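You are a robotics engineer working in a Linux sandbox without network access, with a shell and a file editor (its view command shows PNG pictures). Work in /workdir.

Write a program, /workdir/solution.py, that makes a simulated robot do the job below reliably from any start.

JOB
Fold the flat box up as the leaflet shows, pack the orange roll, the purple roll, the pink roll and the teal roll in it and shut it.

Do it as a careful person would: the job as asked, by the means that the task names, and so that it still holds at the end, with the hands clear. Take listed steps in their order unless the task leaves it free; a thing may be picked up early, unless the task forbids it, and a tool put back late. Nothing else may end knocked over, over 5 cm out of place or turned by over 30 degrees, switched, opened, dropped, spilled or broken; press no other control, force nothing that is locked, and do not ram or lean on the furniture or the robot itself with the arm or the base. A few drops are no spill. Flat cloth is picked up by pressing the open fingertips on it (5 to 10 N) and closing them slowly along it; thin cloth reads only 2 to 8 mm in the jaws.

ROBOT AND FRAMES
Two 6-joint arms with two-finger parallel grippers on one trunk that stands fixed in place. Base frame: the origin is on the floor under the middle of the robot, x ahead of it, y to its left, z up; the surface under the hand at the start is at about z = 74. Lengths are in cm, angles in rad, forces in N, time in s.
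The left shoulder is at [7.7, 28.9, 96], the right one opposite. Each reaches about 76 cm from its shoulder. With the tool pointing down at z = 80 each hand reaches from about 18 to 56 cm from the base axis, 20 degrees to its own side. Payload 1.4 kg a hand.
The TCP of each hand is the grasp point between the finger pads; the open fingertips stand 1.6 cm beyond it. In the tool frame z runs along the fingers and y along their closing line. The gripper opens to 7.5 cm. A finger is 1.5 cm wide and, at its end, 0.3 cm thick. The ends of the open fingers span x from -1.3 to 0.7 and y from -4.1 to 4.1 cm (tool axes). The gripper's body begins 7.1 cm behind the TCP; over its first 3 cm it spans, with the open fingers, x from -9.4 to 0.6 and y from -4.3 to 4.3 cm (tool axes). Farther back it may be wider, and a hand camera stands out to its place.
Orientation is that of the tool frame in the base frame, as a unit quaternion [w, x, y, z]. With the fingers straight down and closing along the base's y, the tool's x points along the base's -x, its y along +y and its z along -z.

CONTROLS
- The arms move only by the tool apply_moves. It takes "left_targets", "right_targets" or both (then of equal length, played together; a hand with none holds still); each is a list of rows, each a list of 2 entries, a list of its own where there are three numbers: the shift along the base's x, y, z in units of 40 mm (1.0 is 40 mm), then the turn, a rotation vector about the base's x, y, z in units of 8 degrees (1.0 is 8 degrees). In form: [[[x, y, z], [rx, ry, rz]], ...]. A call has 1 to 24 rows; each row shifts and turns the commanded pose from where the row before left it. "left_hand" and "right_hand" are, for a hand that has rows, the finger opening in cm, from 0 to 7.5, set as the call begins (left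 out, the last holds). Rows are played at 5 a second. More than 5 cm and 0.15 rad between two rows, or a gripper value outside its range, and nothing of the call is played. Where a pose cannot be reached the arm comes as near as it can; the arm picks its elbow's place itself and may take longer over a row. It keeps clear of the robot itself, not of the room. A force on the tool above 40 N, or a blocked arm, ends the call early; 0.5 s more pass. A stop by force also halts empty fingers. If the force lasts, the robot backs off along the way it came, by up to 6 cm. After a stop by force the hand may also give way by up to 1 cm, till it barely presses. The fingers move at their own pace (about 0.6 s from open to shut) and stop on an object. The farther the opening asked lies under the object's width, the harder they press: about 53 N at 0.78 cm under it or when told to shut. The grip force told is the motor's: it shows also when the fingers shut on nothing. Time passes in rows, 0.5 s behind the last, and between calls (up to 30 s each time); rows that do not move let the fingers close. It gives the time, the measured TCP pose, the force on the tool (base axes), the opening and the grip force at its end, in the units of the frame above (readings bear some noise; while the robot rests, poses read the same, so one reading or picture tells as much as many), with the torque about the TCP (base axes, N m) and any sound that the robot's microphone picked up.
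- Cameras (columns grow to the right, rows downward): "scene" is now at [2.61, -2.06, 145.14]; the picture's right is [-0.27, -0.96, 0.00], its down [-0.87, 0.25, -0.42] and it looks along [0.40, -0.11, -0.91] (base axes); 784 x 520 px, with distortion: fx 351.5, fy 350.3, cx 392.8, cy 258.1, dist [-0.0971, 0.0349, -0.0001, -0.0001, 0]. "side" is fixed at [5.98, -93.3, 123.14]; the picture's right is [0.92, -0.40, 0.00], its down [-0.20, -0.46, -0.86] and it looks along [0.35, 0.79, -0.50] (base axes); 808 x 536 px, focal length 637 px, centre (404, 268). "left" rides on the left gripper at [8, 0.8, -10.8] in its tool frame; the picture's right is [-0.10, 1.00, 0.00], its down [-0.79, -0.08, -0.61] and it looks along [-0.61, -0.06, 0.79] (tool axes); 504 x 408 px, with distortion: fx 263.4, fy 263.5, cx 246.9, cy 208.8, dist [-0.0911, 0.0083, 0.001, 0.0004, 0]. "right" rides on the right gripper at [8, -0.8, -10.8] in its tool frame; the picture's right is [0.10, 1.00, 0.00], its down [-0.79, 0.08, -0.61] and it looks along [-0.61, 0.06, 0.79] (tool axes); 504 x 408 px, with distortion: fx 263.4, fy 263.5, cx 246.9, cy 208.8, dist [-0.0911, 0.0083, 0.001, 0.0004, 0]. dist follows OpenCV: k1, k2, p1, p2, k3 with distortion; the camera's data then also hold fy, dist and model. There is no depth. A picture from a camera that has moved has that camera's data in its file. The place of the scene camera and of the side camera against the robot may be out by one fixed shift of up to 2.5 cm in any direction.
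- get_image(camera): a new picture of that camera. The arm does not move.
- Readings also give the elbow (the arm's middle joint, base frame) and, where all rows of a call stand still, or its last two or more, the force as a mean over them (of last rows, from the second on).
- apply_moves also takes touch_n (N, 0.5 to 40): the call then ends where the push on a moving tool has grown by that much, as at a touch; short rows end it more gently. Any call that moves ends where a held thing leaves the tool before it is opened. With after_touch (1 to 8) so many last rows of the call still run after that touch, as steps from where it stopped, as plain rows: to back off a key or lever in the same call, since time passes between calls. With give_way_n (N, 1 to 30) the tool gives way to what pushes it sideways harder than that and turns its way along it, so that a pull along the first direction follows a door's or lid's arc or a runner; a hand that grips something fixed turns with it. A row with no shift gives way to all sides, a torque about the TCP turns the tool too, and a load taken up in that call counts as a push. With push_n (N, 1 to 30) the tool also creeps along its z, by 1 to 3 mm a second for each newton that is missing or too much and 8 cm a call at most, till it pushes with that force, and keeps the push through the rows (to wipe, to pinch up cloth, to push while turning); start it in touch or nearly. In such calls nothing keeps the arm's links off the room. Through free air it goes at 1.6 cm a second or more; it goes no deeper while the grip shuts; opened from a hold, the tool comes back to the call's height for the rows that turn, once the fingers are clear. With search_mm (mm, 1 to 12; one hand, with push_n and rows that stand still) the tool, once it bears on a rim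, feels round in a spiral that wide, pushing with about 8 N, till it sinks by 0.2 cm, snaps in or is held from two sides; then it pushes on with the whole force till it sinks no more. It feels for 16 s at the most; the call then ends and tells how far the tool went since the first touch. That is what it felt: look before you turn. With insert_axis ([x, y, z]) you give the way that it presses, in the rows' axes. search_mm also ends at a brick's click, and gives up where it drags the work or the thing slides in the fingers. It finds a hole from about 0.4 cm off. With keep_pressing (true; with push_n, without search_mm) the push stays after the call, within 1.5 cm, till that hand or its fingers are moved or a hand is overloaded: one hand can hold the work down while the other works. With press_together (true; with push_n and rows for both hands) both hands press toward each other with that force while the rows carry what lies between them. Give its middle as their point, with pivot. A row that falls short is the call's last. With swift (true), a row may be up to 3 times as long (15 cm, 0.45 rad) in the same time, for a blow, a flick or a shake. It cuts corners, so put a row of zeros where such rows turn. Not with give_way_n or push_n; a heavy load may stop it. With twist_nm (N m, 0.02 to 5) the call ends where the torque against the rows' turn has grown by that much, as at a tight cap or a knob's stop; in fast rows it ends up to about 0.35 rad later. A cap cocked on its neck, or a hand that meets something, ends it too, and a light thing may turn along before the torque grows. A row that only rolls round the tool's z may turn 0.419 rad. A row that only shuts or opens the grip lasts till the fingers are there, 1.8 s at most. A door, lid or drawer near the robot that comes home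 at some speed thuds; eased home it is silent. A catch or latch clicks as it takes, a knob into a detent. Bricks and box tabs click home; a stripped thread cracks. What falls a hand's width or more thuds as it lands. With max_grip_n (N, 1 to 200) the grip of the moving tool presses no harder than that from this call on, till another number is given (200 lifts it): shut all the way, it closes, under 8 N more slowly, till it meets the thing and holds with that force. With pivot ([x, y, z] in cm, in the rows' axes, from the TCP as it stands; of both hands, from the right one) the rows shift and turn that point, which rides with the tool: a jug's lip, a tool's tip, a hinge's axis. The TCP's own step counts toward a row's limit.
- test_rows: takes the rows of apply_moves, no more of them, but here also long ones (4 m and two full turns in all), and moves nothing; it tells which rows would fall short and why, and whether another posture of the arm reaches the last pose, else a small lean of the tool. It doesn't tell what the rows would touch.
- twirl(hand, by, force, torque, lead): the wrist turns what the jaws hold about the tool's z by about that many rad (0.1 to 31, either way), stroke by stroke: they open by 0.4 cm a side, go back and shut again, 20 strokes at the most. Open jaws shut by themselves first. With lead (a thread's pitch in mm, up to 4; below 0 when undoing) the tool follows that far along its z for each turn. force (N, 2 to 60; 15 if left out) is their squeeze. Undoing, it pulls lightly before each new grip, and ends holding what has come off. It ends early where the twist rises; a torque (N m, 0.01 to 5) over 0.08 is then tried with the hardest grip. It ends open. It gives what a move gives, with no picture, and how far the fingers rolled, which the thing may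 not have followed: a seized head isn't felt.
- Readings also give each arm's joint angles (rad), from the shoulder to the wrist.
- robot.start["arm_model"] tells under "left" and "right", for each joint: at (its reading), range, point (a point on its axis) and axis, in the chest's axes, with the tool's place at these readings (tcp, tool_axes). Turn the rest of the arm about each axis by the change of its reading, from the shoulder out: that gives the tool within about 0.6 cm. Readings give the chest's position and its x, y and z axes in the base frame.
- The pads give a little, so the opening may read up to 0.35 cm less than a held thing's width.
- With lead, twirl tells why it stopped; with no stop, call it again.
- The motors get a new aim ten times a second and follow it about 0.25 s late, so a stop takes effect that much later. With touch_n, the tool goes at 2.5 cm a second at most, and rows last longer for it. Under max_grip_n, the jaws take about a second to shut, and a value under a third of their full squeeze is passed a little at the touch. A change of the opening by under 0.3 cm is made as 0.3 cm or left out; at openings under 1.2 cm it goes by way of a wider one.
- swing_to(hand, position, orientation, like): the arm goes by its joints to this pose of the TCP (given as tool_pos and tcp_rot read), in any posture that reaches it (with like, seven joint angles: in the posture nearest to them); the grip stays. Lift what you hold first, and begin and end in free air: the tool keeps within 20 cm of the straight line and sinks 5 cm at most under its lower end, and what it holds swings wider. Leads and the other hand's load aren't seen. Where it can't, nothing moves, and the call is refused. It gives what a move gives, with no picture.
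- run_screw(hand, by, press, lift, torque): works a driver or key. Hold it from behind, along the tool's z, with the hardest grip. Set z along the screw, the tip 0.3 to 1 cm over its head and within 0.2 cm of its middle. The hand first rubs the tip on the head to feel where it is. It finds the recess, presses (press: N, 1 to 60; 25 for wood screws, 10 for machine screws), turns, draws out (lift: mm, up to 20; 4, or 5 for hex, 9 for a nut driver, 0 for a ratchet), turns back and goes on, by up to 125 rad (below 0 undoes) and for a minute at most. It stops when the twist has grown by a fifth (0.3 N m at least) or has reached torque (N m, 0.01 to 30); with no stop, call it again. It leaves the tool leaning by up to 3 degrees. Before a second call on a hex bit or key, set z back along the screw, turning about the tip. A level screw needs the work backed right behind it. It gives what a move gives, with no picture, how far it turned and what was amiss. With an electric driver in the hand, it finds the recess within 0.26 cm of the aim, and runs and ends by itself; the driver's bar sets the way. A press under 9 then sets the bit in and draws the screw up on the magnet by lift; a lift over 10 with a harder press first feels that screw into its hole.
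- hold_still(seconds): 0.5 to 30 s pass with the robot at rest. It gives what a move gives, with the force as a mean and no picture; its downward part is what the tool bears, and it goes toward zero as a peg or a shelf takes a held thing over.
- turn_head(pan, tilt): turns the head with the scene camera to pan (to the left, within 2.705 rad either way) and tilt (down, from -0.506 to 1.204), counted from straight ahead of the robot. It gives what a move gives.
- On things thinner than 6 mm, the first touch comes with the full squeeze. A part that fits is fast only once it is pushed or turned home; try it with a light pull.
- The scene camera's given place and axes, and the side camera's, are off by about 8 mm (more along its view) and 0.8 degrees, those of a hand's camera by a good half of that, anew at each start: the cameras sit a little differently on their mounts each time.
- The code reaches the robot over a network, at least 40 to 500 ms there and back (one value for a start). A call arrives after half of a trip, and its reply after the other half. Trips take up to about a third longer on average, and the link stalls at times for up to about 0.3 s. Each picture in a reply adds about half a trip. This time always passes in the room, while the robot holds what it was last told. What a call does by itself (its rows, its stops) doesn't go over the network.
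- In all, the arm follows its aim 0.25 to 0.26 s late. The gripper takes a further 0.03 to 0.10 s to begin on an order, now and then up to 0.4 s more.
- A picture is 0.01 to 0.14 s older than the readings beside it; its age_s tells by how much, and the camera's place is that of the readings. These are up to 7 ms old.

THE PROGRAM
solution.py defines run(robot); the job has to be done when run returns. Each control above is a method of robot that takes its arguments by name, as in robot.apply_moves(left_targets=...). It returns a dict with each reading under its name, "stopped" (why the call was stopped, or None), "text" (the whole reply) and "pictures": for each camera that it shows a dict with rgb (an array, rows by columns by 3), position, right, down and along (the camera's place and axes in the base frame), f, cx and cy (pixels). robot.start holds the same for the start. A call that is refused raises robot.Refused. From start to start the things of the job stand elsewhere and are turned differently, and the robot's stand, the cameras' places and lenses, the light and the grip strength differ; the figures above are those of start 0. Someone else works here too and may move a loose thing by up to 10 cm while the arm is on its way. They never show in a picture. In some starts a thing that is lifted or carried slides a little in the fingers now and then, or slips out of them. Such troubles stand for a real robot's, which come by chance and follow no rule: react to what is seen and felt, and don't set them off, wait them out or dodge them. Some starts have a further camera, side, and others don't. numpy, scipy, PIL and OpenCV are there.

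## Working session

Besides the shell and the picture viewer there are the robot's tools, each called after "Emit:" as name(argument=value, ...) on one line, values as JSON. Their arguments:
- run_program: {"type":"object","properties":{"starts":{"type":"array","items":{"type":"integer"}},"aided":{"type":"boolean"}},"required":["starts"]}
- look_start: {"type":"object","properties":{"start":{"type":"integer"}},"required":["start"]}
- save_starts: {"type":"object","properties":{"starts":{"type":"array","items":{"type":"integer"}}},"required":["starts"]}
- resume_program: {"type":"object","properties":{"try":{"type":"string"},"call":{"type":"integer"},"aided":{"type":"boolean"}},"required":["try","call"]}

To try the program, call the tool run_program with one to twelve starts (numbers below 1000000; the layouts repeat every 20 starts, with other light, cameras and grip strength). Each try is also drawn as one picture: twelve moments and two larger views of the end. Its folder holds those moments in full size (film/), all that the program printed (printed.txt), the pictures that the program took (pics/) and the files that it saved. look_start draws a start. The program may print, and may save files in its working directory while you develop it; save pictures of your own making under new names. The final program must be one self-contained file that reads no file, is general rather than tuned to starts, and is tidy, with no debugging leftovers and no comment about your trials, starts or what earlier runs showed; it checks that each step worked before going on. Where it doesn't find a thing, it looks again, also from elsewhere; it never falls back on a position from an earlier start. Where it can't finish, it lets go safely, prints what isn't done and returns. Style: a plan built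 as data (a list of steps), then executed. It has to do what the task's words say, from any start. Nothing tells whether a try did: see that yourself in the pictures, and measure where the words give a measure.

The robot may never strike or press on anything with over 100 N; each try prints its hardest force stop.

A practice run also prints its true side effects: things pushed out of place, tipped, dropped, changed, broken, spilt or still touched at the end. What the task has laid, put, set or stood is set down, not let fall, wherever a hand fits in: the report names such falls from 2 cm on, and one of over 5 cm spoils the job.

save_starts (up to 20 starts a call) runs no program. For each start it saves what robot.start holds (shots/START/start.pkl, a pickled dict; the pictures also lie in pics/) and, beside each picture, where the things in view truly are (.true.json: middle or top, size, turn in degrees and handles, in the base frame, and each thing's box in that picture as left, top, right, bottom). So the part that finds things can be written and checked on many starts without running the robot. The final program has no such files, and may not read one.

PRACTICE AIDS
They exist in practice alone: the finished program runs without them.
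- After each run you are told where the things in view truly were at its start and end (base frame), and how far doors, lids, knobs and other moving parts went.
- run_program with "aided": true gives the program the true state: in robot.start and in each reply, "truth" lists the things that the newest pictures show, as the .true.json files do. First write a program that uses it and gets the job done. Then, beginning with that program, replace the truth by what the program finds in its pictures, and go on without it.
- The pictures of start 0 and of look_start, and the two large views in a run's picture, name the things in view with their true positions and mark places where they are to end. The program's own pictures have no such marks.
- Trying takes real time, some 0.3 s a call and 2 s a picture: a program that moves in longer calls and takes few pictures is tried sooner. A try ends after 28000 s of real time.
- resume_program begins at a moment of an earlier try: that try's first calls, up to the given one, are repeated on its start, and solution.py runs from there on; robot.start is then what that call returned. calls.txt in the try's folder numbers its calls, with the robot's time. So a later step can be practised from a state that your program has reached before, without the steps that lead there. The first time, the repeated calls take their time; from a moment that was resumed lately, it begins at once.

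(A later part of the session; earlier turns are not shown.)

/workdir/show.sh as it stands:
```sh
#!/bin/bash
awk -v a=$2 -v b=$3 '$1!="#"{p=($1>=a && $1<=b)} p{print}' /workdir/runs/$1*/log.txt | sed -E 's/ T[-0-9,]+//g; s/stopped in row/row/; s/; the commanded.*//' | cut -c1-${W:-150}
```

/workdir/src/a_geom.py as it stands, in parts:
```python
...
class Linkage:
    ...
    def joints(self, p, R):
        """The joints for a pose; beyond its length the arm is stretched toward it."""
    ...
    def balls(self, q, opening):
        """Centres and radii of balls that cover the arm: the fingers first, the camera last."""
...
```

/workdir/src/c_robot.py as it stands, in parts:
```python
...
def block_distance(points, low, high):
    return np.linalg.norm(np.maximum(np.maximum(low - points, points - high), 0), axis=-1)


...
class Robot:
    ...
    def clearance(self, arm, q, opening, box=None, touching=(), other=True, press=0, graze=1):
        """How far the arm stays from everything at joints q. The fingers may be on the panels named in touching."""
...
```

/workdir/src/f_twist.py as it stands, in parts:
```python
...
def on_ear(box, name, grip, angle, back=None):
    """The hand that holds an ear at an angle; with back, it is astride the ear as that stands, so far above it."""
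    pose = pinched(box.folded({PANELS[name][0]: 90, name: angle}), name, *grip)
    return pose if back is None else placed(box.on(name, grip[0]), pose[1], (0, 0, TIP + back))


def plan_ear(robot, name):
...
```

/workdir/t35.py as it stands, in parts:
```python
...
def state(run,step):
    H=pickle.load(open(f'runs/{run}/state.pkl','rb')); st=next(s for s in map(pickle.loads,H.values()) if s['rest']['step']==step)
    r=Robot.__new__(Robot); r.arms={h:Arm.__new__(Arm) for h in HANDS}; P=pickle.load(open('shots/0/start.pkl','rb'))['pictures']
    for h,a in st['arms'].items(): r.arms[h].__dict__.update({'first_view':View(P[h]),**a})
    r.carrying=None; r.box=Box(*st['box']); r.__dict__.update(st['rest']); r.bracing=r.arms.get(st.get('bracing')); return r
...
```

```bash
cd /workdir && cat > tv.py <<'EOF'
import re,glob,numpy as np
for f in sorted(glob.glob('runs/110_start*/log.txt')):
    L=[l for l in open(f) if not l.startswith('#')]; E=[]
    for a,b in zip(L,L[1:]):
        if ' travel:917' in a:
            h=re.search(r' ([LR])(\d+) e(\S+) r(\S+)',a)
            if ' travel:917 '+h[1] in b and h[2]=='24': continue
            E.append((np.linalg.norm(eval(h[3])),np.linalg.norm(eval(h[4])),int(a.split()[0])))
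    E=np.array(E); print(f[5:17],len(E),np.percentile(E[:,0],[50,90]).round(1),[(round(e,1),round(r),int(n)) for e,r,n in E if e>1.5 or r>3.3][:7])
EOF
python3 tv.py; cat src/a_geom.py | sed -n '/^class Linkage/,$p'; grep -n "BALLS\|^LOWEST\|^HIGHEST\|STRETCHED" src/a_geom.py | head -20
```

```text
110_start0/l 108 [0.4 1.1] []
110_start1/l 139 [0.4 0.7] [(np.float64(1.0), 3, 600), (np.float64(1.8), 1, 830)]
110_start11/ 99 [2.9 3.4] [(np.float64(2.9), 4, 357), (np.float64(2.9), 4, 373), (np.float64(2.9), 4, 389), (np.float64(2.9), 4, 405), (np.float64(2.8), 5, 421), (np.float64(2.9), 5, 437), (np.float64(2.8), 4, 449)]
110_start14/ 62 [0.3 0.8] []
110_start15/ 98 [0.6 0.9] [(np.float64(1.6), 2, 557)]
110_start16/ 102 [0.3 0.7] []
110_start3/l 78 [0.4 0.6] []
110_start5/l 95 [0.3 0.7] [(np.float64(2.0), 3, 924)]
110_start6/l 121 [0.5 1. ] []
110_start7/l 49 [0.3 0.9] [(np.float64(6.2), 12, 382)]
110_start8/l 129 [0.4 1. ] [(np.float64(1.5), 3, 602)]
110_start9/l 114 [0.4 0.7] [(np.float64(2.2), 1, 774)]
class Linkage:
    """Kinematics of one arm. Joints are counted from the pose with the upper arm up and the hand ahead."""

    def __init__(self, base):
        self.base = base

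    def frames(self, q):
        """Joint places, joint axes and the tool's pose."""
        yaw = about(2, q[..., 0])
        upper, fore, pitch = (yaw @ about(1, q[..., 1:n].sum(-1)) for n in (2, 3, 4))
        R = pitch @ about(2, q[..., 4]) @ about(0, q[..., 5]) @ TOOL_AT_ZERO
        shoulder = self.base + yaw @ SHOULDER
        elbow = shoulder + upper @ UPPER_ARM
        bend = elbow + fore @ FOREARM
        wrist = bend + pitch @ WRIST
        places = np.stack([self.base + 0 * wrist, shoulder, elbow, bend, wrist, wrist], -2)
        axes = np.stack([yaw[..., 2], yaw[..., 1], yaw[..., 1], yaw[..., 1], pitch[..., 2], R[..., 2]], -2)
        return places, axes, wrist + R @ WRIST_TO_TCP, R

    def pose(self, q):
        return self.frames(q)[2:]

    def jacobian(self, q, point=None):
        places, axes, p, _ = self.frames(q)
        return np.vstack([np.cross(axes, (p if point is None else point) - places).T, axes.T])

    def joints(self, p, R):
        """The joints for a pose; beyond its length the arm is stretched toward it."""
        w = p - R @ WRIST_TO_TCP - self.base
        yaw = np.arctan2(w[..., 1], w[..., 0])
        M = about(2, -yaw) @ R @ TOOL_AT_ZERO.T
        pitch = np.arctan2(-M[..., 2, 0], M[..., 0, 0])
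        out = np.hypot(w[..., 0], w[..., 1]) - SHOULDER[0] - WRIST[0] * np.cos(pitch)
        up = w[..., 2] + WRIST[0] * np.sin(pitch)
        a, b = UPPER_ARM[2], np.linalg.norm(FOREARM)
        c = (out ** 2 + up ** 2 - a * a - b * b) / (2 * a * b)
        bend = np.arccos(np.clip(c, -1, .99))
        shoulder = np.arctan2(out, up) - np.arctan2(b * np.sin(bend), a + b * np.cos(bend))
        elbow = bend - np.arctan2(FOREARM[0], FOREARM[2])
        return np.stack([yaw, shoulder, elbow, pitch - shoulder - elbow,
                         np.arcsin(np.clip(M[..., 1, 0], -1, 1)), np.arctan2(-M[..., 1, 2], M[..., 1, 1])], -1)

    def balls(self, q, opening):
        """Centres and radii of balls that cover the arm: the fingers first, the camera last."""
        places, axes, p, R = self.frames(q)
        shoulder, elbow, bend, wrist = (places[..., k, :] for k in (1, 2, 3, 4))
        crook = elbow + about(2, q[..., 0]) @ about(1, q[..., 1] + q[..., 2]) @ vec(3, 0, 5.5)
        links = [shoulder + (elbow - shoulder) * t for t in (0, .25, .5, .75, 1)]
        links += [crook + (bend - crook) * t for t in (0, .25, .5, .75, 1)] + [wrist + 6.8 * axes[..., 4, :]]
        finger = FINGER_BALLS + [0, opening / 2, 0, 0]
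        hand = np.vstack([finger, finger * [1, -1, 1, 1], HAND_BALLS])
        on_hand = p[..., None, :] + hand[:, :3] @ np.swapaxes(R, -1, -2)
        n = 2 * len(finger)
        centres = np.concatenate([on_hand[..., :n, :], np.stack(links, -2), on_hand[..., n:, :]], -2)
        return centres, np.r_[hand[:n, 3], LINK_RADII, hand[n:, 3]]


# ---------------------------------------------------------------- the box's shape
# Box axes: the origin is in the middle of the base, on the table; y points to the front wall,
# x to the side that is called far.

HALF = 0.15


def mirrored(outline):
    return [(-x, y) for x, y in outline[::-1]]


SIDE = [(8.15, -8.3), (12.07, -8.3), (12.07, 8.3), (8.15, 8.3)]
FRONT_EAR = [(8.38, 8.3), (11.9, 8.3), (11.9, 11.45), (10.95, 13.3), (8.38, 13.3)]
BACK_EAR = [(8.38, -12.9), (10.95, -12.9), (11.9, -11.1), (11.9, -8.3), (8.38, -8.3)]
WING = [(7.7, -28.25), (10.8, -27.05), (10.8, -16.5), (10.3, -15.4), (9.4, -14.3), (8.5, -13.6), (7.7, -13.25)]
SLOTS = [[(x, 7.85), (x + 3.6, 7.85), (x + 3.6, 8.2), (x, 8.2)] for x in (-6.3, 2.7)]

# Each panel on the flat blank: its parent, the middle of its crease, the way it points from there,
# its outline (counter-clockwise) and which sides of that outline are cut edges.
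PANELS = {
    "base": (None, None, None, [(-8.15, -8.66), (8.15, -8.66), (8.15, 8.67), (-8.15, 8.67)], ()),
    "far side": ("base", (8.15, 0), X, SIDE, (1,)),
    "near side": ("base", (-8.15, 0), -X, mirrored(SIDE), (1,)),
    "far front ear": ("far side", (10.15, 8.3), Y, FRONT_EAR, (1, 2, 3, 4)),
    "near front ear": ("near side", (-10.15, 8.3), Y, mirrored(FRONT_EAR), (0, 1, 2, 4)),
    "far back ear": ("far side", (10.15, -8.3), -Y, BACK_EAR, (0, 1, 2, 4)),
    "near back ear": ("near side", (-10.15, -8.3), -Y, mirrored(BACK_EAR), (1, 2, 3, 4)),
    "front wall": ("base", (0, 8.67), Y, [(-8.2, 8.67), (8.2, 8.67), (8.2, 12.56), (-8.2, 12.56)], (1, 3)),
    "wall top": ("front wall", (0, 12.56), Y, [(-7.85, 12.56), (7.85, 12.56), (7.85, 13.24), (-7.85, 13.24)], (1, 3)),
    "inner wall": ("wall top", (0, 13.24), Y, [(-7.85, 13.24), (7.85, 13.24), (7.55, 16.95), (-7.55, 16.95)], (1, 2, 3)),
    "back wall": ("base", (0, -8.66), -Y, [(-8.15, -12.58), (8.15, -12.58), (8.15, -8.66), (-8.15, -8.66)], (1, 3)),
    "lid": ("back wall", (0, -12.58), -Y, [(-7.7, -28.85), (7.7, -28.85), (7.7, -12.58), (-7.7, -12.58)], ()),
    "far wing": ("lid", (7.7, -21.5), X, WING, (0, 1, 2, 3, 4, 5)),
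    "near wing": ("lid", (-7.7, -21.5), -X, mirrored(WING), (0, 1, 2, 3, 4, 5)),
    "flap": ("lid", (0, -28.85), -Y, [(-6.05, -31.95), (6.05, -31.95), (7.2, -28.85), (-7.2, -28.85)], (0, 1, 3)),
}
NAMES = list(PANELS)


def family(name):
    """A panel and all that hang on it."""
    return [name] + [n for child in NAMES if PANELS[child][0] == name for n in family(child)]


def panel_planes():
    """Each panel as the planes (normal, offset) round it, its two faces first, and which of them are cut."""
    planes, cut = np.zeros((len(NAMES), 9, 4)), np.zeros((len(NAMES), 9), bool)
    planes[:] = (0, 0, 1, HALF)
    planes[:, 1] = (0, 0, -1, HALF)
    for k, name in enumerate(NAMES):
        outline = np.array(PANELS[name][3])
        along = unit(np.roll(outline, -1, 0) - outline)
        normal = np.c_[along[:, 1], -along[:, 0]]
        planes[k, 2:2 + len(outline)] = np.c_[normal, np.zeros(len(outline)), (normal * outline).sum(1)]
        cut[k, [2 + i for i in PANELS[name][4]]] = True
    return planes, cut


def edge_points(step=0.4):
    """Points on both rims of all edges but the tabs', with their tangents and their panels' numbers."""
    edges = [(k, PANELS[n][3], i) for k, n in enumerate(NAMES) for i in range(len(PANELS[n][3]))]
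    edges += [(0, slot[::-1], i) for slot in SLOTS for i in (0, 2)]
    points, tangents, owners = [], [], []
    for k, outline, i in edges:
        a, b = vec(*outline[i], 0), vec(*outline[(i + 1) % len(outline)], 0)
        length = np.linalg.norm(b - a)
        count = max(1, int((length - .4) / step))
        for t in (np.arange(count) + .5) / count * (length - .4) + .2:
            point = a + unit(b - a) * t
            for z in () if point[1] > 16.9 and 2.6 < abs(point[0]) < 6.4 else (HALF, -HALF):
                points.append(point + UP * z)
                tangents.append(unit(b - a))
                owners.append(k)
    return np.array(points), np.array(tangents), np.array(owners)


def outline_points(corners):
    corners = np.pad(corners, ((0, 0), (0, 1)))
    return np.linspace(corners, np.roll(corners, -1, 0), 4, endpoint=False, axis=1).reshape(-1, 3)


OUTLINES = {name: outline_points(PANELS[name][3]) for name in NAMES}
PLANES, CUT = panel_planes()
EDGE_POINTS, EDGE_TANGENTS, EDGE_OWNERS = edge_points()


class Box:
    """Where the box lies (x, y, heading) and how far each crease is folded."""

    def __init__(self, place, angles=None):
        self.place = np.array(place, float)
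        self.angles = dict(angles or {name: 0.0 for name in NAMES[1:]})
        self.R = turn(UP, self.place[2])
        self.origin = vec(*self.place[:2], TABLE)
        frames = {"base": (self.R, self.origin + UP * HALF)}
        for name in NAMES[1:]:
            parent, crease, way = PANELS[name][:3]
            R, shift = frames[parent]
            Q, crease = turn(np.cross(way, UP), self.angles[name]), vec(*crease, 0)
            frames[name] = R @ Q, shift + R @ (crease - Q @ crease)
        self.turns, self.shifts = (np.array([frames[n][i] for n in NAMES]) for i in (0, 1))

    def folded(self, changes):
        return Box(self.place, {**self.angles, **changes})

    def at(self, point):
        """A point in box axes, in the base frame."""
        return self.origin + np.asarray(point, float) @ self.R.T

    def local(self, place):
        """A place on the table, in box axes."""
        return (place[:2] - self.place[:2]) @ self.R[:2, :2]

    def on(self, name, point):
        """A point of a panel, given as on the flat blank, in the base frame."""
        k = NAMES.index(name)
        return self.shifts[k] + np.asarray(point, float) @ self.turns[k].T

    def crease(self, name):
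        """The middle and the axis of a panel's crease."""
        _, middle, way = PANELS[name][:3]
        return self.on(name, vec(*middle, 0)), self.turns[NAMES.index(name)] @ np.cross(way, UP)

    def planes(self):
        normals = PLANES[..., :3] @ self.turns.transpose(0, 2, 1)
        return normals, PLANES[..., 3] + (normals * self.shifts[:, None]).sum(-1)

    def distances(self, points):
        """About how far points are from each panel."""
        normals, offsets = self.planes()
        out = (points @ normals.reshape(-1, 3).T).reshape(points.shape[:-1] + offsets.shape) - offsets
        return np.hypot(np.maximum(out[..., :2].max(-1), 0), np.maximum(out[..., 2:].max(-1), 0))

    def cast(self, eye, rays):
        """What rays meet (0 nothing, 1 a cut edge, 2 a face of the card) and how far away."""
        normals, offsets = self.planes()
        slope = (rays @ normals.reshape(-1, 3).T).reshape((-1,) + offsets.shape) + 1e-12
        t = (offsets - normals @ eye) / slope
        entry = np.where(slope < 0, t, -np.inf)
        depth = entry.max(-1)
        depth[(depth > np.where(slope > 0, t, np.inf).min(-1)) | (depth < 0)] = np.inf
        rows, first = np.arange(len(rays)), depth.argmin(1)
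        depth, plane = depth[rows, first], entry[rows, first].argmax(1)
        kind = np.where(np.isinf(depth), 0, np.where(CUT[first, plane], 1, 2))
        spot = (eye + rays * np.where(kind > 0, depth, 0)[:, None] - self.origin) @ self.R
        for slot in SLOTS:
            kind[(first == 0) & ((spot[:, :2] > slot[0]) & (spot[:, :2] < slot[2])).all(1)] = 1
        return kind, depth
66:LOWEST = vec(-2.58, -1.536, -1.536, -1.536, -1.536, -2.059)
67:HIGHEST = vec(2.58, 2.059, 1.483, 1.536, 1.536, 2.059)
68:STRETCHED = vec(0, 0, .52, 0, 0, 0)     # plans keep this far from the lowest angles, where the elbow is straight
73:FINGER_BALLS = np.array([(x, y, z, r) for xs, y, z, r in (
76:HAND_BALLS = np.array([(x, y, -8.3, 2.4) for x in (-1.4, -4.4, -7.4) for y in (-2.4, 2.4)]
80:UPPER_BALLS = slice(2 * len(FINGER_BALLS), 2 * len(FINGER_BALLS) + 4)
132:        finger = FINGER_BALLS + [0, opening / 2, 0, 0]
133:        hand = np.vstack([finger, finger * [1, -1, 1, 1], HAND_BALLS])
```

```bash
cd /workdir && sed -n 60,82p src/a_geom.py; cat t35.py; cat > t37.py <<'EOF'
from t35 import *
r=state('110_start14',9); S=__import__('solution')
arm,grip,angles,hold=S.plan_ear(r,'near back ear')[1]
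print(arm.name,grip,angles[[0,-1]],r.box.place,np.degrees(arm.offset).round(1),arm.base)
for back in (6,4,3,0):
    q=arm.joints(*S.on_ear(r.box,'near back ear',grip,angles[0],back))
    c,rad=arm.balls(q-arm.offset,5.5)
    d=S.block_distance(c,*S.PLATFORM)-rad
    k=np.argsort(d)[:4]; print(back,np.degrees(q).round(),[(int(i)-len(c),c[i].round(1).tolist(),round(d[i],1)) for i in k if True], r.clearance(arm,q,3,None,['near back ear','near side'],False))
EOF
OMP_NUM_THREADS=1 python3 t37.py
```

```text
# ---------------------------------------------------------------- the arms' shape

SHOULDER, UPPER_ARM, FOREARM, WRIST = vec(2, 0, 0), vec(0, 0, 26.4), vec(24.5, 0, 6), vec(7.4, 0, 0)
WRIST_TO_TCP = vec(4.4, 0, 16.63)
TOOL_AT_ZERO = np.array([[0, 0, 1.0], [0, 1, 0], [-1, 0, 0]])
LOWEST = vec(-2.58, -1.536, -1.536, -1.536, -1.536, -2.059)
HIGHEST = vec(2.58, 2.059, 1.483, 1.536, 1.536, 2.059)
STRETCHED = vec(0, 0, .52, 0, 0, 0)     # plans keep this far from the lowest angles, where the elbow is straight
TIP = 1.8
WIDE = 7.4

# Balls (x, y, z, radius; tool axes) that cover a finger, counted from its pad, and the rest of the hand.
FINGER_BALLS = np.array([(x, y, z, r) for xs, y, z, r in (
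    ((0,), .2, 1.0, .8), ((-.3, -1.6), .3, -.3, 1.0), ((-.4, -2.1, -3.5), .5, -2.0, 1.25),
    ((-.6, -3, -5.2), .9, -3.9, 1.5), ((-.7, -3.2, -5.7, -8), 1.2, -5.9, 1.7)) for x in xs])
HAND_BALLS = np.array([(x, y, -8.3, 2.4) for x in (-1.4, -4.4, -7.4) for y in (-2.4, 2.4)]
                      + [(-4.4, 0, z, 3.3) for z in (-10.5, -13.5, -16.5)]
                      + [(1, 0, -12.3, 1.5), (3.5, 0, -12.3, 1.5), (6, 0, -12.3, 1.5), (8.6, 0, -12.1, 2.4)])
LINK_RADII = vec(4.2, 4.2, 4.2, 4.2, 4.2, 4.2, 4.2, 4.2, 4.6, 5.4, 4.4)
UPPER_BALLS = slice(2 * len(FINGER_BALLS), 2 * len(FINGER_BALLS) + 4)


from t33 import *
import time
def state(run,step):
    H=pickle.load(open(f'runs/{run}/state.pkl','rb')); st=next(s for s in map(pickle.loads,H.values()) if s['rest']['step']==step)
    r=Robot.__new__(Robot); r.arms={h:Arm.__new__(Arm) for h in HANDS}; P=pickle.load(open('shots/0/start.pkl','rb'))['pictures']
    for h,a in st['arms'].items(): r.arms[h].__dict__.update({'first_view':View(P[h]),**a})
    r.carrying=None; r.box=Box(*st['box']); r.__dict__.update(st['rest']); r.bracing=r.arms.get(st.get('bracing')); return r
def parkall(r):
    for h,a in r.arms.items(): a.aim=PARKED[h]-a.offset
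if __name__=='__main__':
  for run in ('109_start12','109_start2'):
    for step,name in ((5,'far side'),(6,'near side'),(12,'front wall'),(13,'far wing'),(14,'near wing')):
        r=state(run,step); parkall(r); out=f'{run} {name} {r.box.place.round()}'
        for ang in (70,85):
          for h in HANDS:
            t=time.time(); shapes=[r.box.folded({name:ang+o}) for o in (-10,8)]
            if name=='front wall': shapes=[r.box,r.box.folded(SPRUNG)]
            k,p=vantage(r,r.arms[h],name,shapes); e=r.arms[h].lens(p).eye
            out+=f' | {h[0]}{ang} {k:.1f} {V((e-r.box.origin)@r.box.R,0)}'
        print(out,f'{time.time()-t:.1f}s')
right (array([-10.32, -11.95,   0.  ]), array([ 1., -0.,  0.]), 1) [  2.81 163.81] [ 36.4  -19.71 -17.52] [-0.4 -0.1  0.3  0.6 -1.5 -1.2] [  5.99 -30.    96.01]
6 [ -7. -15.  61.  44.  -0.  97.] [(-29, [19.1, -31.5, 87.9], np.float64(1.7)), (-32, [20.0, -29.9, 86.1], np.float64(2.1)), (-30, [19.7, -29.4, 88.0], np.float64(2.2)), (-25, [18.0, -34.1, 89.8], np.float64(2.4))] 1.7813266727140618
4 [ -7. -11.  64.  37.  -0.  97.] [(-25, [18.1, -34.1, 87.8], np.float64(0.6)), (-29, [19.1, -31.5, 85.9], np.float64(1.0)), (-26, [18.7, -31.9, 87.9], np.float64(1.1)), (-30, [19.7, -29.4, 86.0], np.float64(1.6))] 0.7536794322346478
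3 [-7. -9. 65. 34. -0. 97.] [(-25, [18.1, -34.1, 86.8], np.float64(-0.0)), (-26, [18.7, -31.9, 86.9], np.float64(0.5)), (-29, [19.1, -31.5, 84.9], np.float64(1.0)), (-27, [19.3, -29.5, 86.9], np.float64(1.2))] 0.2449933607748822
0 [-7. -1. 68. 22. -0. 97.] [(-25, [18.1, -34.2, 83.8], np.float64(-0.2)), (-26, [18.7, -31.9, 83.9], np.float64(0.4)), (-9, [19.7, -34.0, 86.2], np.float64(0.7)), (-29, [19.1, -31.5, 81.9], np.float64(1.0))] -0.16007712844154653
```

```bash
cd /workdir && for s in 9 1; do grep -h -B22 "^# KEY.*posture" runs/110_start$s/log.txt | grep -v "^# \[" | sed -E 's/ T[-0-9,]+//g' | cut -c1-130; done; for s in 3; do n=$(grep -n "^# raise" runs/110_start$s/log.txt | head -1 | cut -d: -f1); sed -n "$((n+12)),$((n+60))p" runs/110_start$s/log.txt | sed -E 's/ T[-0-9,]+//g' | cut -c1-130 | grep -v "^# look"; done
```

```text
753 take_edge:1302 L5 e0.3,-0.8,-0.6 r0,-1,-1 F3,-4,-4 o0.2g52 | fw11 wt42 iw11
754 take_edge:1302 L5 e0.1,-0.2,-1.2 r1,-1,0 F3,-4,-6 o0.2g52 | fw15 wt41 iw10
755 bend:1575 L3 e-0.1,-0.2,-1.2 r1,0,-1 F2,2,-5 o0.2g52 | 
756 bend:1575 L4 e-0.1,0.1,-1.5 r2,0,-1 F-2,5,2 o0.2g51 | fw14 wt51 iw12
757 bend:1575 L4 e-0.1,0.5,-1.9 r2,0,-1 F-1,7,3 o0.2g52 | fw8 wt66 iw13
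758 bend:1575 L4 e-0.1,0.8,-2.3 r3,1,-1 F-1,8,5 o0.2g52 | fw-0 wt84
759 bend:1575 L4 e-0.2,1.1,-2.1 r3,1,-1 F-1,10,8 o0.2g52 | wt96 iw11
760 bend:1575 L8 e-0.2,-0.2,-0.8 r1,1,0 F3,-4,-5 o0.2g52 | fw27 wt46 iw4 B38.9,-19.3,-5.0
761 bend:1575 L5 e-0.9,-0.5,-0.7 r-1,2,-1 F-3,4,-6 o0.2g52 | fw55 wt28 iw-0
762 bend:1575 L5 e-0.9,-0.6,-1.0 r-1,2,-1 F-3,7,-6 o0.2g52 | ffe85 fw69 wt23 iw-2
763 bend:1575 L5 e-0.9,-0.4,-1.2 r-1,2,-1 F-4,9,-5 o0.2g52 | fs80 ffe87 fw79 wt22
764 bend:1575 L10 e-0.2,-0.3,-0.9 r0,0,0 F3,-4,-5 o0.2g52 | ffe84 fw39 wt33 iw2
# KEY 765 left hand out of reach, approached as far as the arm can row 1 (row 1: the arm can't take that pose from this posture; s
812 bend:1575 L4 e-0.3,0.2,-1.6 r1,0,0 F-2,5,2 o0.2g51 | fw8 wt54 iw20
813 bend:1575 L4 e-0.3,0.4,-2.1 r2,1,0 F-3,6,4 o0.2g51 | fw-0 wt70
814 bend:1575 L4 e-0.3,0.8,-2.1 r2,1,0 F-3,9,7 o0.2g51 | wt79
815 bend:1575 L4 e-0.3,0.8,-1.9 r2,1,0 F-3,10,7 o0.2g51 | wt90 iw17
816 bend:1575 L3 e-0.2,0.8,-1.9 r3,1,0 F-3,10,6 o0.2g51 | wt91
817 bend:1575 L3 e-0.2,0.7,-1.9 r2,1,0 F-2,8,6 o0.2g51 | iw16
818 bend:1575 L8 e0.3,0.1,-0.1 r1,-1,1 F4,-3,-5 o0.2g51 | fw17 wt52 iw8 B32.0,-19.1,-11.0
819 bend:1575 L5 e-0.6,0.0,0.2 r0,1,0 F-7,5,-4 o0.2g51 | fw41 wt40 iw3 B32.1,-19.1,-12.0
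820 bend:1575 L5 e-0.6,-0.2,0.3 r0,1,0 F-5,8,-3 o0.2g52 | fw55 wt35 iw2
821 bend:1575 L5 e-0.4,-0.3,0.2 r-1,1,0 F-5,9,-3 o0.2g51 | fs84 ffe86 fw68 wt31 iw0
822 bend:1575 L10 e0.1,0.1,-0.2 r1,-1,1 F2,-3,-1 o0.2g51 | ffe84 fw27 wt38 iw5 B32.0,-19.1,-11.0
# KEY 823 left hand out of reach, approached as far as the arm can row 1 (row 1: the arm can't take that pose from this posture; s
621 brace:1410 R2 e-0.5,0.0,-0.2 r-1,0,0 F1,-2,17 o0.0g0 d8/0.32/0.27 | 
622 brace:1410 R1 e-0.5,0.0,-0.1 r-1,0,0 F1,-2,18 o0.0g0 d8/0.32/0.27 | 
623 travel:917 L18 e-0.3,0.1,-0.1 r1,0,0 F-3,1,1 o6.0g0 | 
625 take_edge:1292 L6 e-0.3,0.1,0.1 r0,1,0 F-3,2,1 o3.1g0 | 
626 settle:838 L2 e0.0,0.0,0.0 r0,0,0 F-4,2,3 o3.1g0 | 
627 land:842 L5 e0.1,0.1,0.0 r0,0,0 F-3,1,1 o3.1g0 | 
628 land:848 L2 e0.3,-0.1,0.1 r0,-1,0 F-3,2,3 o3.1g0 | 
629 land:848 L2 e0.4,0.0,0.4 r0,-1,0 F-1,3,6 o3.1g0 | 
630 take_edge:1302 L5 e0.7,-1.1,0.4 r-2,-2,0 F1,-2,-2 o0.2g61 | fw2 wt38 iw22 B38.9,-15.1,-14.0
631 take_edge:1302 L5 e0.6,-0.7,-0.2 r-1,-2,0 F1,-2,-3 o0.2g59 | fw7 wt36 iw20 B38.8,-15.0,-13.0
632 take_edge:1302 L4 e0.6,-0.1,-0.8 r1,-2,0 F1,-1,-4 o0.2g60 | fw10
# [ 6. 47. 12.] [-4 -4]
633 bend:1575 L3 e0.6,-0.2,-0.8 r1,-2,0 F0,3,-2 o0.2g60 | 
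# [ 7. 58. 12.] [-4. -6.]
634 bend:1575 L5 e0.3,-0.2,-1.0 r0,-1,0 F-2,5,1 o0.2g60 | wt44 iw22
# [ 7. 69. 11.] [-4. -8.]
635 bend:1575 L5 e0.2,0.0,-1.5 r0,-1,0 F-2,6,4 o0.2g60 | fw4 wt60 iw23
# [ 8. 79. 11.] [-4.  -9.6]
636 bend:1575 L5 e0.1,0.2,-1.9 r1,0,0 F-3,8,5 o0.2g60 | fw-0 wt75
# [ 8. 90. 10.] [ -4.  -10.4]
637 bend:1575 L5 e-0.1,0.5,-1.8 r1,1,0 F-4,10,7 o0.2g60 | wt90 iw20
# [  9. 101.  10.] [-4.  -9.4]
638 bend:1575 L5 e-0.1,0.4,-1.8 r1,1,0 F-1,8,8 o0.2g60 | wt105 iw17
# [  9. 101.  10.] [-4.  -8.4]
639 bend:1575 L3 e-0.1,0.2,-1.8 r1,1,0 F0,5,8 o0.2g60 | 
# [  9. 101.  10.] [-4.  -7.4]
640 bend:1575 L3 e-0.2,0.5,-1.8 r1,1,0 F-3,10,4 o0.2g60 | 
# [12. 60.  3.] [0 3]
641 bend:1575 L11 e0.4,0.3,0.0 r1,-1,1 F3,-1,-3 o0.2g60 | fw8 wt59 iw8
# [25. 56.  2.] [-2.1  4.3]
642 bend:1575 L5 e-0.3,0.5,0.3 r0,0,0 F-4,6,-2 o0.2g60 | fw12 bw4 B38.7,-15.0,-13.0,0.6
# [39. 52.  1.] [-3.   3.7]
643 bend:1575 L5 e-0.3,0.9,0.3 r1,1,0 F-4,8,-1 o0.2g60 | fw14 wt65 bw6 B38.7,-15.0,-13.0,0.9
# [52. 48.  0.] [-3.8  3. ]
644 bend:1575 L5 e-0.4,1.2,0.2 r2,1,0 F-6,9,-1 o0.2g60 | fw22 wt67 iw7
# [23. 53.  0.] [0 0]
645 bend:1575 L9 e0.4,0.3,-0.6 r1,-1,1 F3,-2,-2 o0.2g60 | fw14 wt58 bw0 B38.6,-15.0,-13.0
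646 raise_front:1589 L4 e0.2,-0.2,-0.3 r0,0,0 F3,-3,0 o4.0g0 | fw8
647 raise_front:1590 L5 e0.4,-0.4,0.0 r0,-1,0 F-1,0,-2 o4.0g0 | 
# 647 done 368s cpu 33 fw8/23 wt58/53 iw7/0 B39,-15,-13 d0.5,0.6,0.2
# == 11 roll the inner wall in and lock its tabs call 647
# roll left -1.5 -10 1
648 travel:917 L10 e0.0,0.0,0.1 r1,0,0 F0,0,2 o7.4g0 | 
650 roll_front:1624 L7 e-0.4,0.1,0.0 r0,1,0 F-1,1,2 o7.4g0 | 
651 settle:838 L2 e-0.1,0.0,-0.1 r0,0,0 F-3,2,2 o7.4g0 | 
# [ 47.    3.  -49.    7.4  -4.   20. ] 0 0
652 go:1635 L5 e0.9,-0.3,1.5 r-1,-3,0 F4,4,-2 o7.4g2 | fw42 wt66
```

```bash
cd /workdir && cat src/b_vision.py; cat t33.py
```

```text
# ---------------------------------------------------------------- pictures

COARSE = 3
TINTS = {"orange": (23, 9, .56), "purple": (268, 20, .28), "pink": (340, 16, .22), "teal": (184, 18, .3),
         "card": (31, 14, .24)}     # hue, its leeway and the least saturation


def colours(view):
    """Hue, saturation and brightness, with the colour cast taken out."""
    rgb = cv2.GaussianBlur(view.rgb.astype(np.float32), (0, 0), .7) / 255
    hsv = cv2.cvtColor(rgb, cv2.COLOR_RGB2HSV)
    grey = np.r_[rgb[(hsv[..., 1] < .25) & (hsv[..., 2] > .25)], np.ones((1, 3), np.float32)]
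    return cv2.cvtColor(rgb / np.median(grey / grey.mean(1, keepdims=True), 0), cv2.COLOR_RGB2HSV)


def tinted(hsv, name):
    hue, leeway, least = TINTS[name]
    return (np.abs((hsv[..., 0] - hue + 180) % 360 - 180) < leeway) & (hsv[..., 1] > least) & (hsv[..., 2] > .1)


def sample(image, pixels):
    """The image's values at pixels, which have two leading axes."""
    pixels = np.asarray(pixels, np.float32)
    return cv2.remap(image, pixels[..., 0], pixels[..., 1], cv2.INTER_LINEAR, borderMode=cv2.BORDER_REPLICATE)


class View:
    """A picture with its camera. Balls stand for the arms in it."""

    def __init__(self, picture):
        self.rgb = np.asarray(picture["rgb"])
        self.eye = np.array(picture["position"], float)
        self.R = Rotation.from_matrix(np.array([picture[k] for k in ("right", "down", "along")]).T).as_matrix()
        self.focal = vec(picture["f"], picture.get("fy", picture["f"]))
        self.centre = vec(picture["cx"], picture["cy"])
        self.lens = np.array(picture.get("dist", [0] * 5), float)
        self.size = np.array(self.rgb.shape[1::-1])
        self.balls = np.zeros((0, 3)), np.zeros(0)
        smooth = cv2.GaussianBlur(self.rgb.astype(np.float32), (0, 0), .7)
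        self.brown, self.light = smooth[..., 0] - smooth[..., 2], smooth.mean(-1)

    def shifted(self, change):
        view = copy.copy(self)
        view.eye, view.R = self.eye + change[:3], cv2.Rodrigues(np.array(change[3:6]))[0] @ self.R
        return view

    def project(self, points):
        q = (points - self.eye) @ self.R
        u = q[..., :2] / np.maximum(q[..., 2:], 1e-3)
        u = u * np.minimum(1, 1.7 / (np.linalg.norm(u, axis=-1, keepdims=True) + 1e-9))
        r = (u * u).sum(-1, keepdims=True)
        k1, k2, p1, p2, k3 = self.lens
        tilt = vec(p2, p1)
        return (u * (1 + r * (k1 + r * (k2 + r * k3)) + 2 * (u @ tilt)[..., None]) + r * tilt) * self.focal + self.centre

    def rays(self, pixels):
        K = np.array([[self.focal[0], 0, self.centre[0]], [0, self.focal[1], self.centre[1]], [0, 0, 1]])
        u = cv2.undistortPointsIter(np.array(pixels, float).reshape(-1, 1, 2), K, self.lens, None, None, (3, 30, 1e-7))
        return unit(np.c_[u[:, 0], np.ones(len(u))]) @ self.R.T

    def on_plane(self, pixels, z):
        rays = self.rays(pixels)
        return self.eye + rays * ((z - self.eye[2]) / rays[:, 2:])

    def cover(self, centres, radii):
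        self.balls = (centres - self.eye) @ self.R, radii

    def sees(self, points, border=5):
        """Whether points are in the picture and not behind an arm."""
        pixels, (centres, radii) = self.project(points), self.balls
        along = unit(points - self.eye) @ self.R @ centres.T
        hidden = ((centres ** 2).sum(1) - along ** 2 < radii ** 2) & (along > 0)
        hidden &= along - radii < np.linalg.norm(points - self.eye, axis=1)[:, None]
        return (pixels > border).all(1) & (pixels < self.size - border - 1).all(1) & ~hidden.any(1)

    def sort_pixels(self):
        """Coarse maps of where there is card (1) or plainly none (-1), and of where there are rolls."""
        hsv = colours(self)[::COARSE, ::COARSE]
        grid = np.stack(np.meshgrid(*(np.arange(0, count, COARSE) for count in self.size)), -1)
        shown = self.sees(self.eye + 200 * self.rays(grid)).reshape(grid.shape[:2]) & (hsv[..., 2] > .1)
        self.cell = 2 * (COARSE * (self.eye[2] - TABLE) / self.focal[0]) ** 2
        self.rolls = tinted(hsv, "purple") | tinted(hsv, "pink") | tinted(hsv, "teal")
        self.card = (2 * (tinted(hsv, "card") | tinted(hsv, "orange")) - 1) * (shown & ~self.rolls)


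# The outline of a finger as its camera sees it: x, distance beyond the pad, z (tool axes).
FINGER_BACK = np.array([(.55, .07, 1.56), (.55, .28, 1.56), (.55, .75, -1.1), (.55, 2.34, -4.9)])
FINGER_PAD = np.array([(.3, .07, 1.8), (-.7, .07, 1.73), (-1.4, .07, 1.07), (-4.2, .07, -3.07)])


def mount_shift(view, pose, opening):
    """How far a hand camera sits off its told place (tool axes), found from the fingers' outline."""
    points, tangents = [], []
    for side in (-1, 1):
        for line, way in ((FINGER_BACK, 1), (FINGER_PAD, -1)):
            line = (line + [0, opening / 2, 0]) * [1, side, 1]
            for a, b in zip(line, line[1:]):
                count = int(np.clip(np.linalg.norm(b - a) * 6, 2, 14))
                points += [a + (b - a) * (i + .5) / count for i in range(count)]
                tangents += [unit(b - a) * way * side] * count
    p, R = pose
    points, tangents = np.array(points) @ R.T + p, np.array(tangents) @ R.T
    normals = unit(view.project(points + .05 * tangents) - view.project(points))[:, ::-1] * [1, -1]
    light = np.log(view.light + 40)
    best = np.zeros(3)
    for step, count, width in ((.17, 10, 3), (.05, 4, 1.5), (.02, 3, 1.2)):
        shifts = best + np.stack(np.meshgrid(*[np.arange(-count, count + 1) * step] * 3), -1).reshape(-1, 3)
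        pixels = view.project(points - (shifts @ R.T)[:, None])
        rise = sample(light, pixels + normals * width) - sample(light, pixels - normals * width)
        best = shifts[np.clip(rise, -.2, .4).mean(1).argmax()]
    steps = np.arange(-3, 3.1, .25)
    for _ in range(2):
        pixels = view.project(points - R @ best)
        rise = np.maximum(np.diff(sample(view.light, pixels[:, None] + normals[:, None] * steps[:, None])), 1e-3) ** 2
        offsets = (rise * (steps[1:] - .125)).sum(1) / rise.sum(1)
        J = ((view.project(points - R @ best - .01 * R.T[:, None]) - pixels) * normals).sum(-1).T / .01
        weight = 1 / (1 + (offsets / .7) ** 2)
        best = best + np.linalg.solve((J.T * weight) @ J, (J.T * weight) @ offsets)
    return best


def card_edges(view, box, names=NAMES):
    """Points where the card's brown should end in the picture, the pixel ways out of it, and their panels."""
    pick = np.isin(EDGE_OWNERS, [NAMES.index(n) for n in names])
    owners = EDGE_OWNERS[pick]
    points = np.einsum("nij,nj->ni", box.turns[owners], EDGE_POINTS[pick]) + box.shifts[owners]
    tangents = np.einsum("nij,nj->ni", box.turns[owners], EDGE_TANGENTS[pick])
    seen = view.sees(points)
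    points, tangents, owners = points[seen], tangents[seen], owners[seen]
    depth = np.linalg.norm(points - view.eye, axis=1)
    across = unit(np.cross(tangents, points - view.eye)) * (depth / view.focal[0])[:, None]
    kinds, depths = box.cast(view.eye, unit(np.concatenate([points + k * across for k in (-1.6, -.3, .3, 1.6)]) - view.eye))
    face, depths = (kinds == 2).reshape(4, -1), depths.reshape(4, -1)
    good = (face[0] == face[1]) & (face[2] == face[3]) & (face[1] != face[2]) & (depths[1:3].min(0) > depth - .5)
    across *= np.where(face[0], 1, -1)[:, None]
    along = unit(view.project(points + .05 * tangents) - view.project(points))
    normals = along[:, ::-1] * [1, -1]
    normals *= np.sign(((view.project(points + across) - view.project(points)) * normals).sum(1))[:, None]
    return points[good], normals[good], owners[good]


def edge_rates(view, box, points, normals, owners, creases):
    """How many pixels edge points move outward with the camera's shift and turn, and with a degree of each crease."""
    motions = [-axis + 0 * points for axis in np.eye(3)] + [-np.cross(axis, points - view.eye) for axis in np.eye(3)]
    for name in creases:
        middle, axis = box.crease(name)
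        moved = np.isin(owners, [NAMES.index(n) for n in family(name)])
        motions.append(np.cross(axis, points - middle) * moved[:, None] * np.radians(1))
    return ((view.project(points + 1e-4 * np.array(motions)) - view.project(points)) * normals).sum(-1).T / 1e-4


def brown_drop(view, pixels, normals, width=1.5):
    """How sharply the brown ends at pixels; about 0.3 at a clear edge."""
    inside, outside = pixels - normals * width, pixels + normals * width
    return (sample(view.brown, inside) - sample(view.brown, outside)) / (sample(view.light, inside) + 15)


def edge_offsets(view, points, normals, reach):
    """How many pixels from each point the brown really ends, and whether it does."""
    steps = np.arange(-reach, reach + .1, .5)
    pixels = view.project(points)[:, None] + normals[:, None] * steps[:, None]
    drop = brown_drop(view, pixels, normals[:, None])
    best = (np.minimum(drop, .25) + .2 * drop - .08 * (steps / reach) ** 2).argmax(1)
    weight = np.exp(-.5 * ((steps - steps[best, None]) / 1.2) ** 2) * np.maximum(drop, 1e-3) ** 3
    return (weight * steps).sum(1) / weight.sum(1), drop[np.arange(len(best)), best] > .07


def edge_score(view, box, names, slack=1.5):
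    """Evidence for these panels' being as the box has them: edges found count for it, missing ones against."""
    points, normals, _ = card_edges(view, box, names)
    if not len(points):
        return 0.0
    pixels = view.project(points)[:, None] + normals[:, None] * vec(-slack, 0, slack)[:, None]
    drop = (brown_drop(view, pixels, normals[:, None]) * [.8, 1, .8]).max(1)
    return float((np.clip(drop, 0, .2) / .2 - .3).sum())


def area_score(view, box):
    """Evidence for the box's outline: card inside it counts for it; anything else, and rolls where the lid is, against."""
    mask = np.zeros(view.card.shape, np.uint8)
    for name in sorted(NAMES, key="lid".__eq__):
        cv2.fillPoly(mask, [np.int32(view.project(box.on(name, OUTLINES[name])) * 16 / COARSE)], 1 + (name == "lid"), shift=4)
    return view.cell * (view.card[mask > 0].sum() - 3 * view.rolls[mask > 1].sum())


class Fit:
    """A camera's pose against the box, and some creases, fitted to the card's edges.

    prior is the covariance of the camera's shift and turn; creases gives each free crease's spread.
    """

    def __init__(self, view, box, prior, creases, reaches, start=np.zeros(6), names=NAMES):
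        view = view.shifted(start)
        known = np.diag(np.r_[np.zeros(6), [1 / spread ** 2 for spread in creases.values()]])
        known[:6, :6] = np.linalg.inv(prior)
        total, information, self.agree, self.count = np.r_[start, np.zeros(len(creases))], known, 0, 0
        for reach in reaches:
            points, normals, owners = card_edges(view, box, names)
            if len(points) < 8:
                break
            offsets, found = edge_offsets(view, points, normals, reach)
            J = edge_rates(view, box, points, normals, owners, creases)
            change = np.zeros(len(total))
            for scale in np.geomspace(reach, max(.7, reach / 6), 6):
                weight = found / (1 + ((offsets - J @ change) / scale) ** 2) ** 2 / (2.5 * scale) ** 2
                information = (J.T * weight) @ J + known
                change = np.linalg.solve(information, (J.T * weight) @ offsets - known @ total)
            total += change
            view = view.shifted(change)
            box = box.folded({n: box.angles[n] + d for n, d in zip(creases, change[6:])})
            self.agree, self.count = int((found & (np.abs(offsets - J @ change) < 1.5)).sum()), len(points)
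        self.view, self.box, self.change, self.spread = view, box, total[:6], np.linalg.inv(information)[:6, :6]
        self.score = edge_score(view, box, NAMES, 1) + area_score(view, box) - self.change @ known[:6, :6] @ self.change

    @property
    def good(self):
        return self.agree >= max(30, .5 * self.count)


def best_fit(view, box, prior, loose, ranges):
    """The best of several fits. loose gives the spread of creases that are about known, ranges the span of the rest."""
    pixels = view.focal[0] * np.sqrt(np.trace(prior[:3, :3]) / np.sum((view.eye - box.origin) ** 2) + np.trace(prior[3:, 3:]))
    reaches = [r for r in (40, 30, 20, 14, 9) if r < 2 * pixels] + [6, 4, 3]
    unsure = {n for name in ranges for n in family(name)}
    starts = [np.zeros(6)]
    if pixels > 12:
        draws = np.random.default_rng(0).multivariate_normal(np.zeros(6), prior, 100)
        starts += sorted(draws, key=lambda draw: -area_score(view.shifted(draw), box))[:4 if pixels < 35 else 8]
    sure = [n for n in NAMES if n not in unsure]
    fits = [Fit(view, box, prior, loose, reaches, start, names) for start in starts for names in ([sure, NAMES] if ranges else [sure])]
    best = max(fits, key=lambda fit: fit.score)
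    free = {**loose, **{name: 8.0 for name in ranges}}
    for name in list(ranges) * min(2, len(ranges)):
        seed, shapes = best, [best.box.folded({name: angle}) for angle in np.arange(ranges[name][0], ranges[name][1] + 1, 2.0)]
        scores = np.array([edge_score(seed.view, shape, family(name)) + area_score(seed.view, shape) for shape in shapes])
        peaks = [i for i in np.argsort(-scores) if scores[i] >= scores[max(0, i - 3):i + 4].max()]
        fits = [Fit(view, shapes[i], prior, free, (6, 4, 3), seed.change) for i in peaks[:4]]
        best = max(fits, key=lambda fit: fit.score)
    return best
import os,sys,re,glob,pickle,json
os.environ['OMP_NUM_THREADS']='1'; os.environ['OPENBLAS_NUM_THREADS']='1'
import solution as S
from solution import *
def load(run,n):
    D=f'runs/{run}/'
    calls=[int(l.split()[0]) for l in open(D+'calls.txt') if 'get_image' in l]
    pics=sorted([f for f in glob.glob(D+'pics/*.png') if not os.path.basename(f).startswith('000')],key=lambda f:int(os.path.basename(f).split('_')[0]))
    calls=calls[len(calls)-len(pics):]
    d,place,angles,true,fresh=pickle.load(open(D+f'look_{n:04d}.pkl','rb'))
    f=pics[calls.index(n)]; pic=json.load(open(f[:-3]+'json')); pic['rgb']=cv2.imread(f)[:,:,::-1]
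    v=View(pic); v.eye,v.R=d['eye'],d['R']
    log=open(D+'log.txt').read().split('\n'); i=max(k for k,l in enumerate(log) if l[:1].isdigit() and int(l.split()[0])<n)
    l=next(l for l in log[i:] if l.startswith('# look')).split(); ch=np.r_[eval(l[4]),np.radians(eval(l[5]))]
    v=v.shifted(-ch)
    if 'card' in d: v.balls=d['balls']
    else: v.cover(*d['balls'])
    v.sort_pixels(); return v,Box(place,angles),true
def events(run,pat):
    step=None
    for l in open(f'runs/{run}/notes.txt'):
        if l.startswith('=='): step=int(l.split()[1])
        m=re.match(r'(\d+) '+pat,l)
        if m: yield step,int(m.group(1))
prior=np.diag(vec(.8,.8,.5,.012,.012,.02)**2)
def job(a):
    run,step,n,kind=a
    try: v,box,true=load(run,n)
    except Exception as e: return f'{run} {n} ERR {e!r}'
    out=f'{run[-7:]} {n} {kind}'
    for A in (0,1,2.5):
        S.AREA=A
        if kind=='measured':
            name={4:'far side',5:'near side',12:'far wing',13:'near wing'}[step]
            ranges={name:(10,106),**{e:(-24,4) for e in family(name)[1:]}}; b=box.folded({name:75})
        if kind=='tuck': ranges={"lid": (50, 92), "flap": (25, 100)}; b=box.folded({'lid':75,'flap':70})
        if kind in('rolled','pressed'):
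            sc=[]
            for g in ((89,89,89),(52,56,62),(52,56,40),(54,38,8),(25,45,4)):
                b=box.folded({**dict(zip(FRONT,g)),'far side':87,'near side':87}); loose={k:3. for k in NAMES[1:] if b.angles[k]}
                sc.append(best_fit(v,b,prior*2,loose,{}).score)
            out+=(' true '+' '.join('%.0f'%true[k] for k in FRONT) if A==0 else '')+' |'+' '.join('%.0f'%(s-max(sc)) for s in sc); continue
        loose={k:3. for k in NAMES[1:] if b.angles[k] and k not in ranges}
        f=best_fit(v,b,prior,loose,ranges); k=list(ranges)[0]
        if kind=='tuck':
            if A==0: out+=' true %.0f %.0f'%(true['back wall']+true['lid'],true['flap'])
            out+=' | %.0f %.0f'%(f.box.angles['back wall']+f.box.angles['lid'],f.box.angles['flap'])
        else:
            if A==0: out+=f' {SHORT[k]} %.0f'%true[k]
            out+=' %+.0f'%(f.box.angles[k]-true[k])+'!'*(not f.good)
    return out
if __name__=='__main__':
    from multiprocessing import Pool
    J=[(r[5:],s,n,k) for k in sys.argv[2:] for r in sorted(glob.glob('runs/'+sys.argv[1])) for s,n in events(r[5:],k)]
    R=Pool(os.cpu_count()).map(job,J); print(*R,sep='\n' if sys.argv[2]!='measured' else '; ')
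```

```bash
cd /workdir && python3 - <<'EOF'
import cv2,numpy as np
fs=['runs/110_start15/fit_0760.jpg','runs/110_start15/fit_0837.jpg','runs/110_start8/fit_1111.jpg','runs/110_start15/fit_0772.jpg']
ims=[cv2.imread(f) for f in fs]
cv2.imwrite('v/m.png',np.vstack([np.hstack(ims[:2]),np.hstack(ims[2:])]))
EOF
```

```text
(no output)
```

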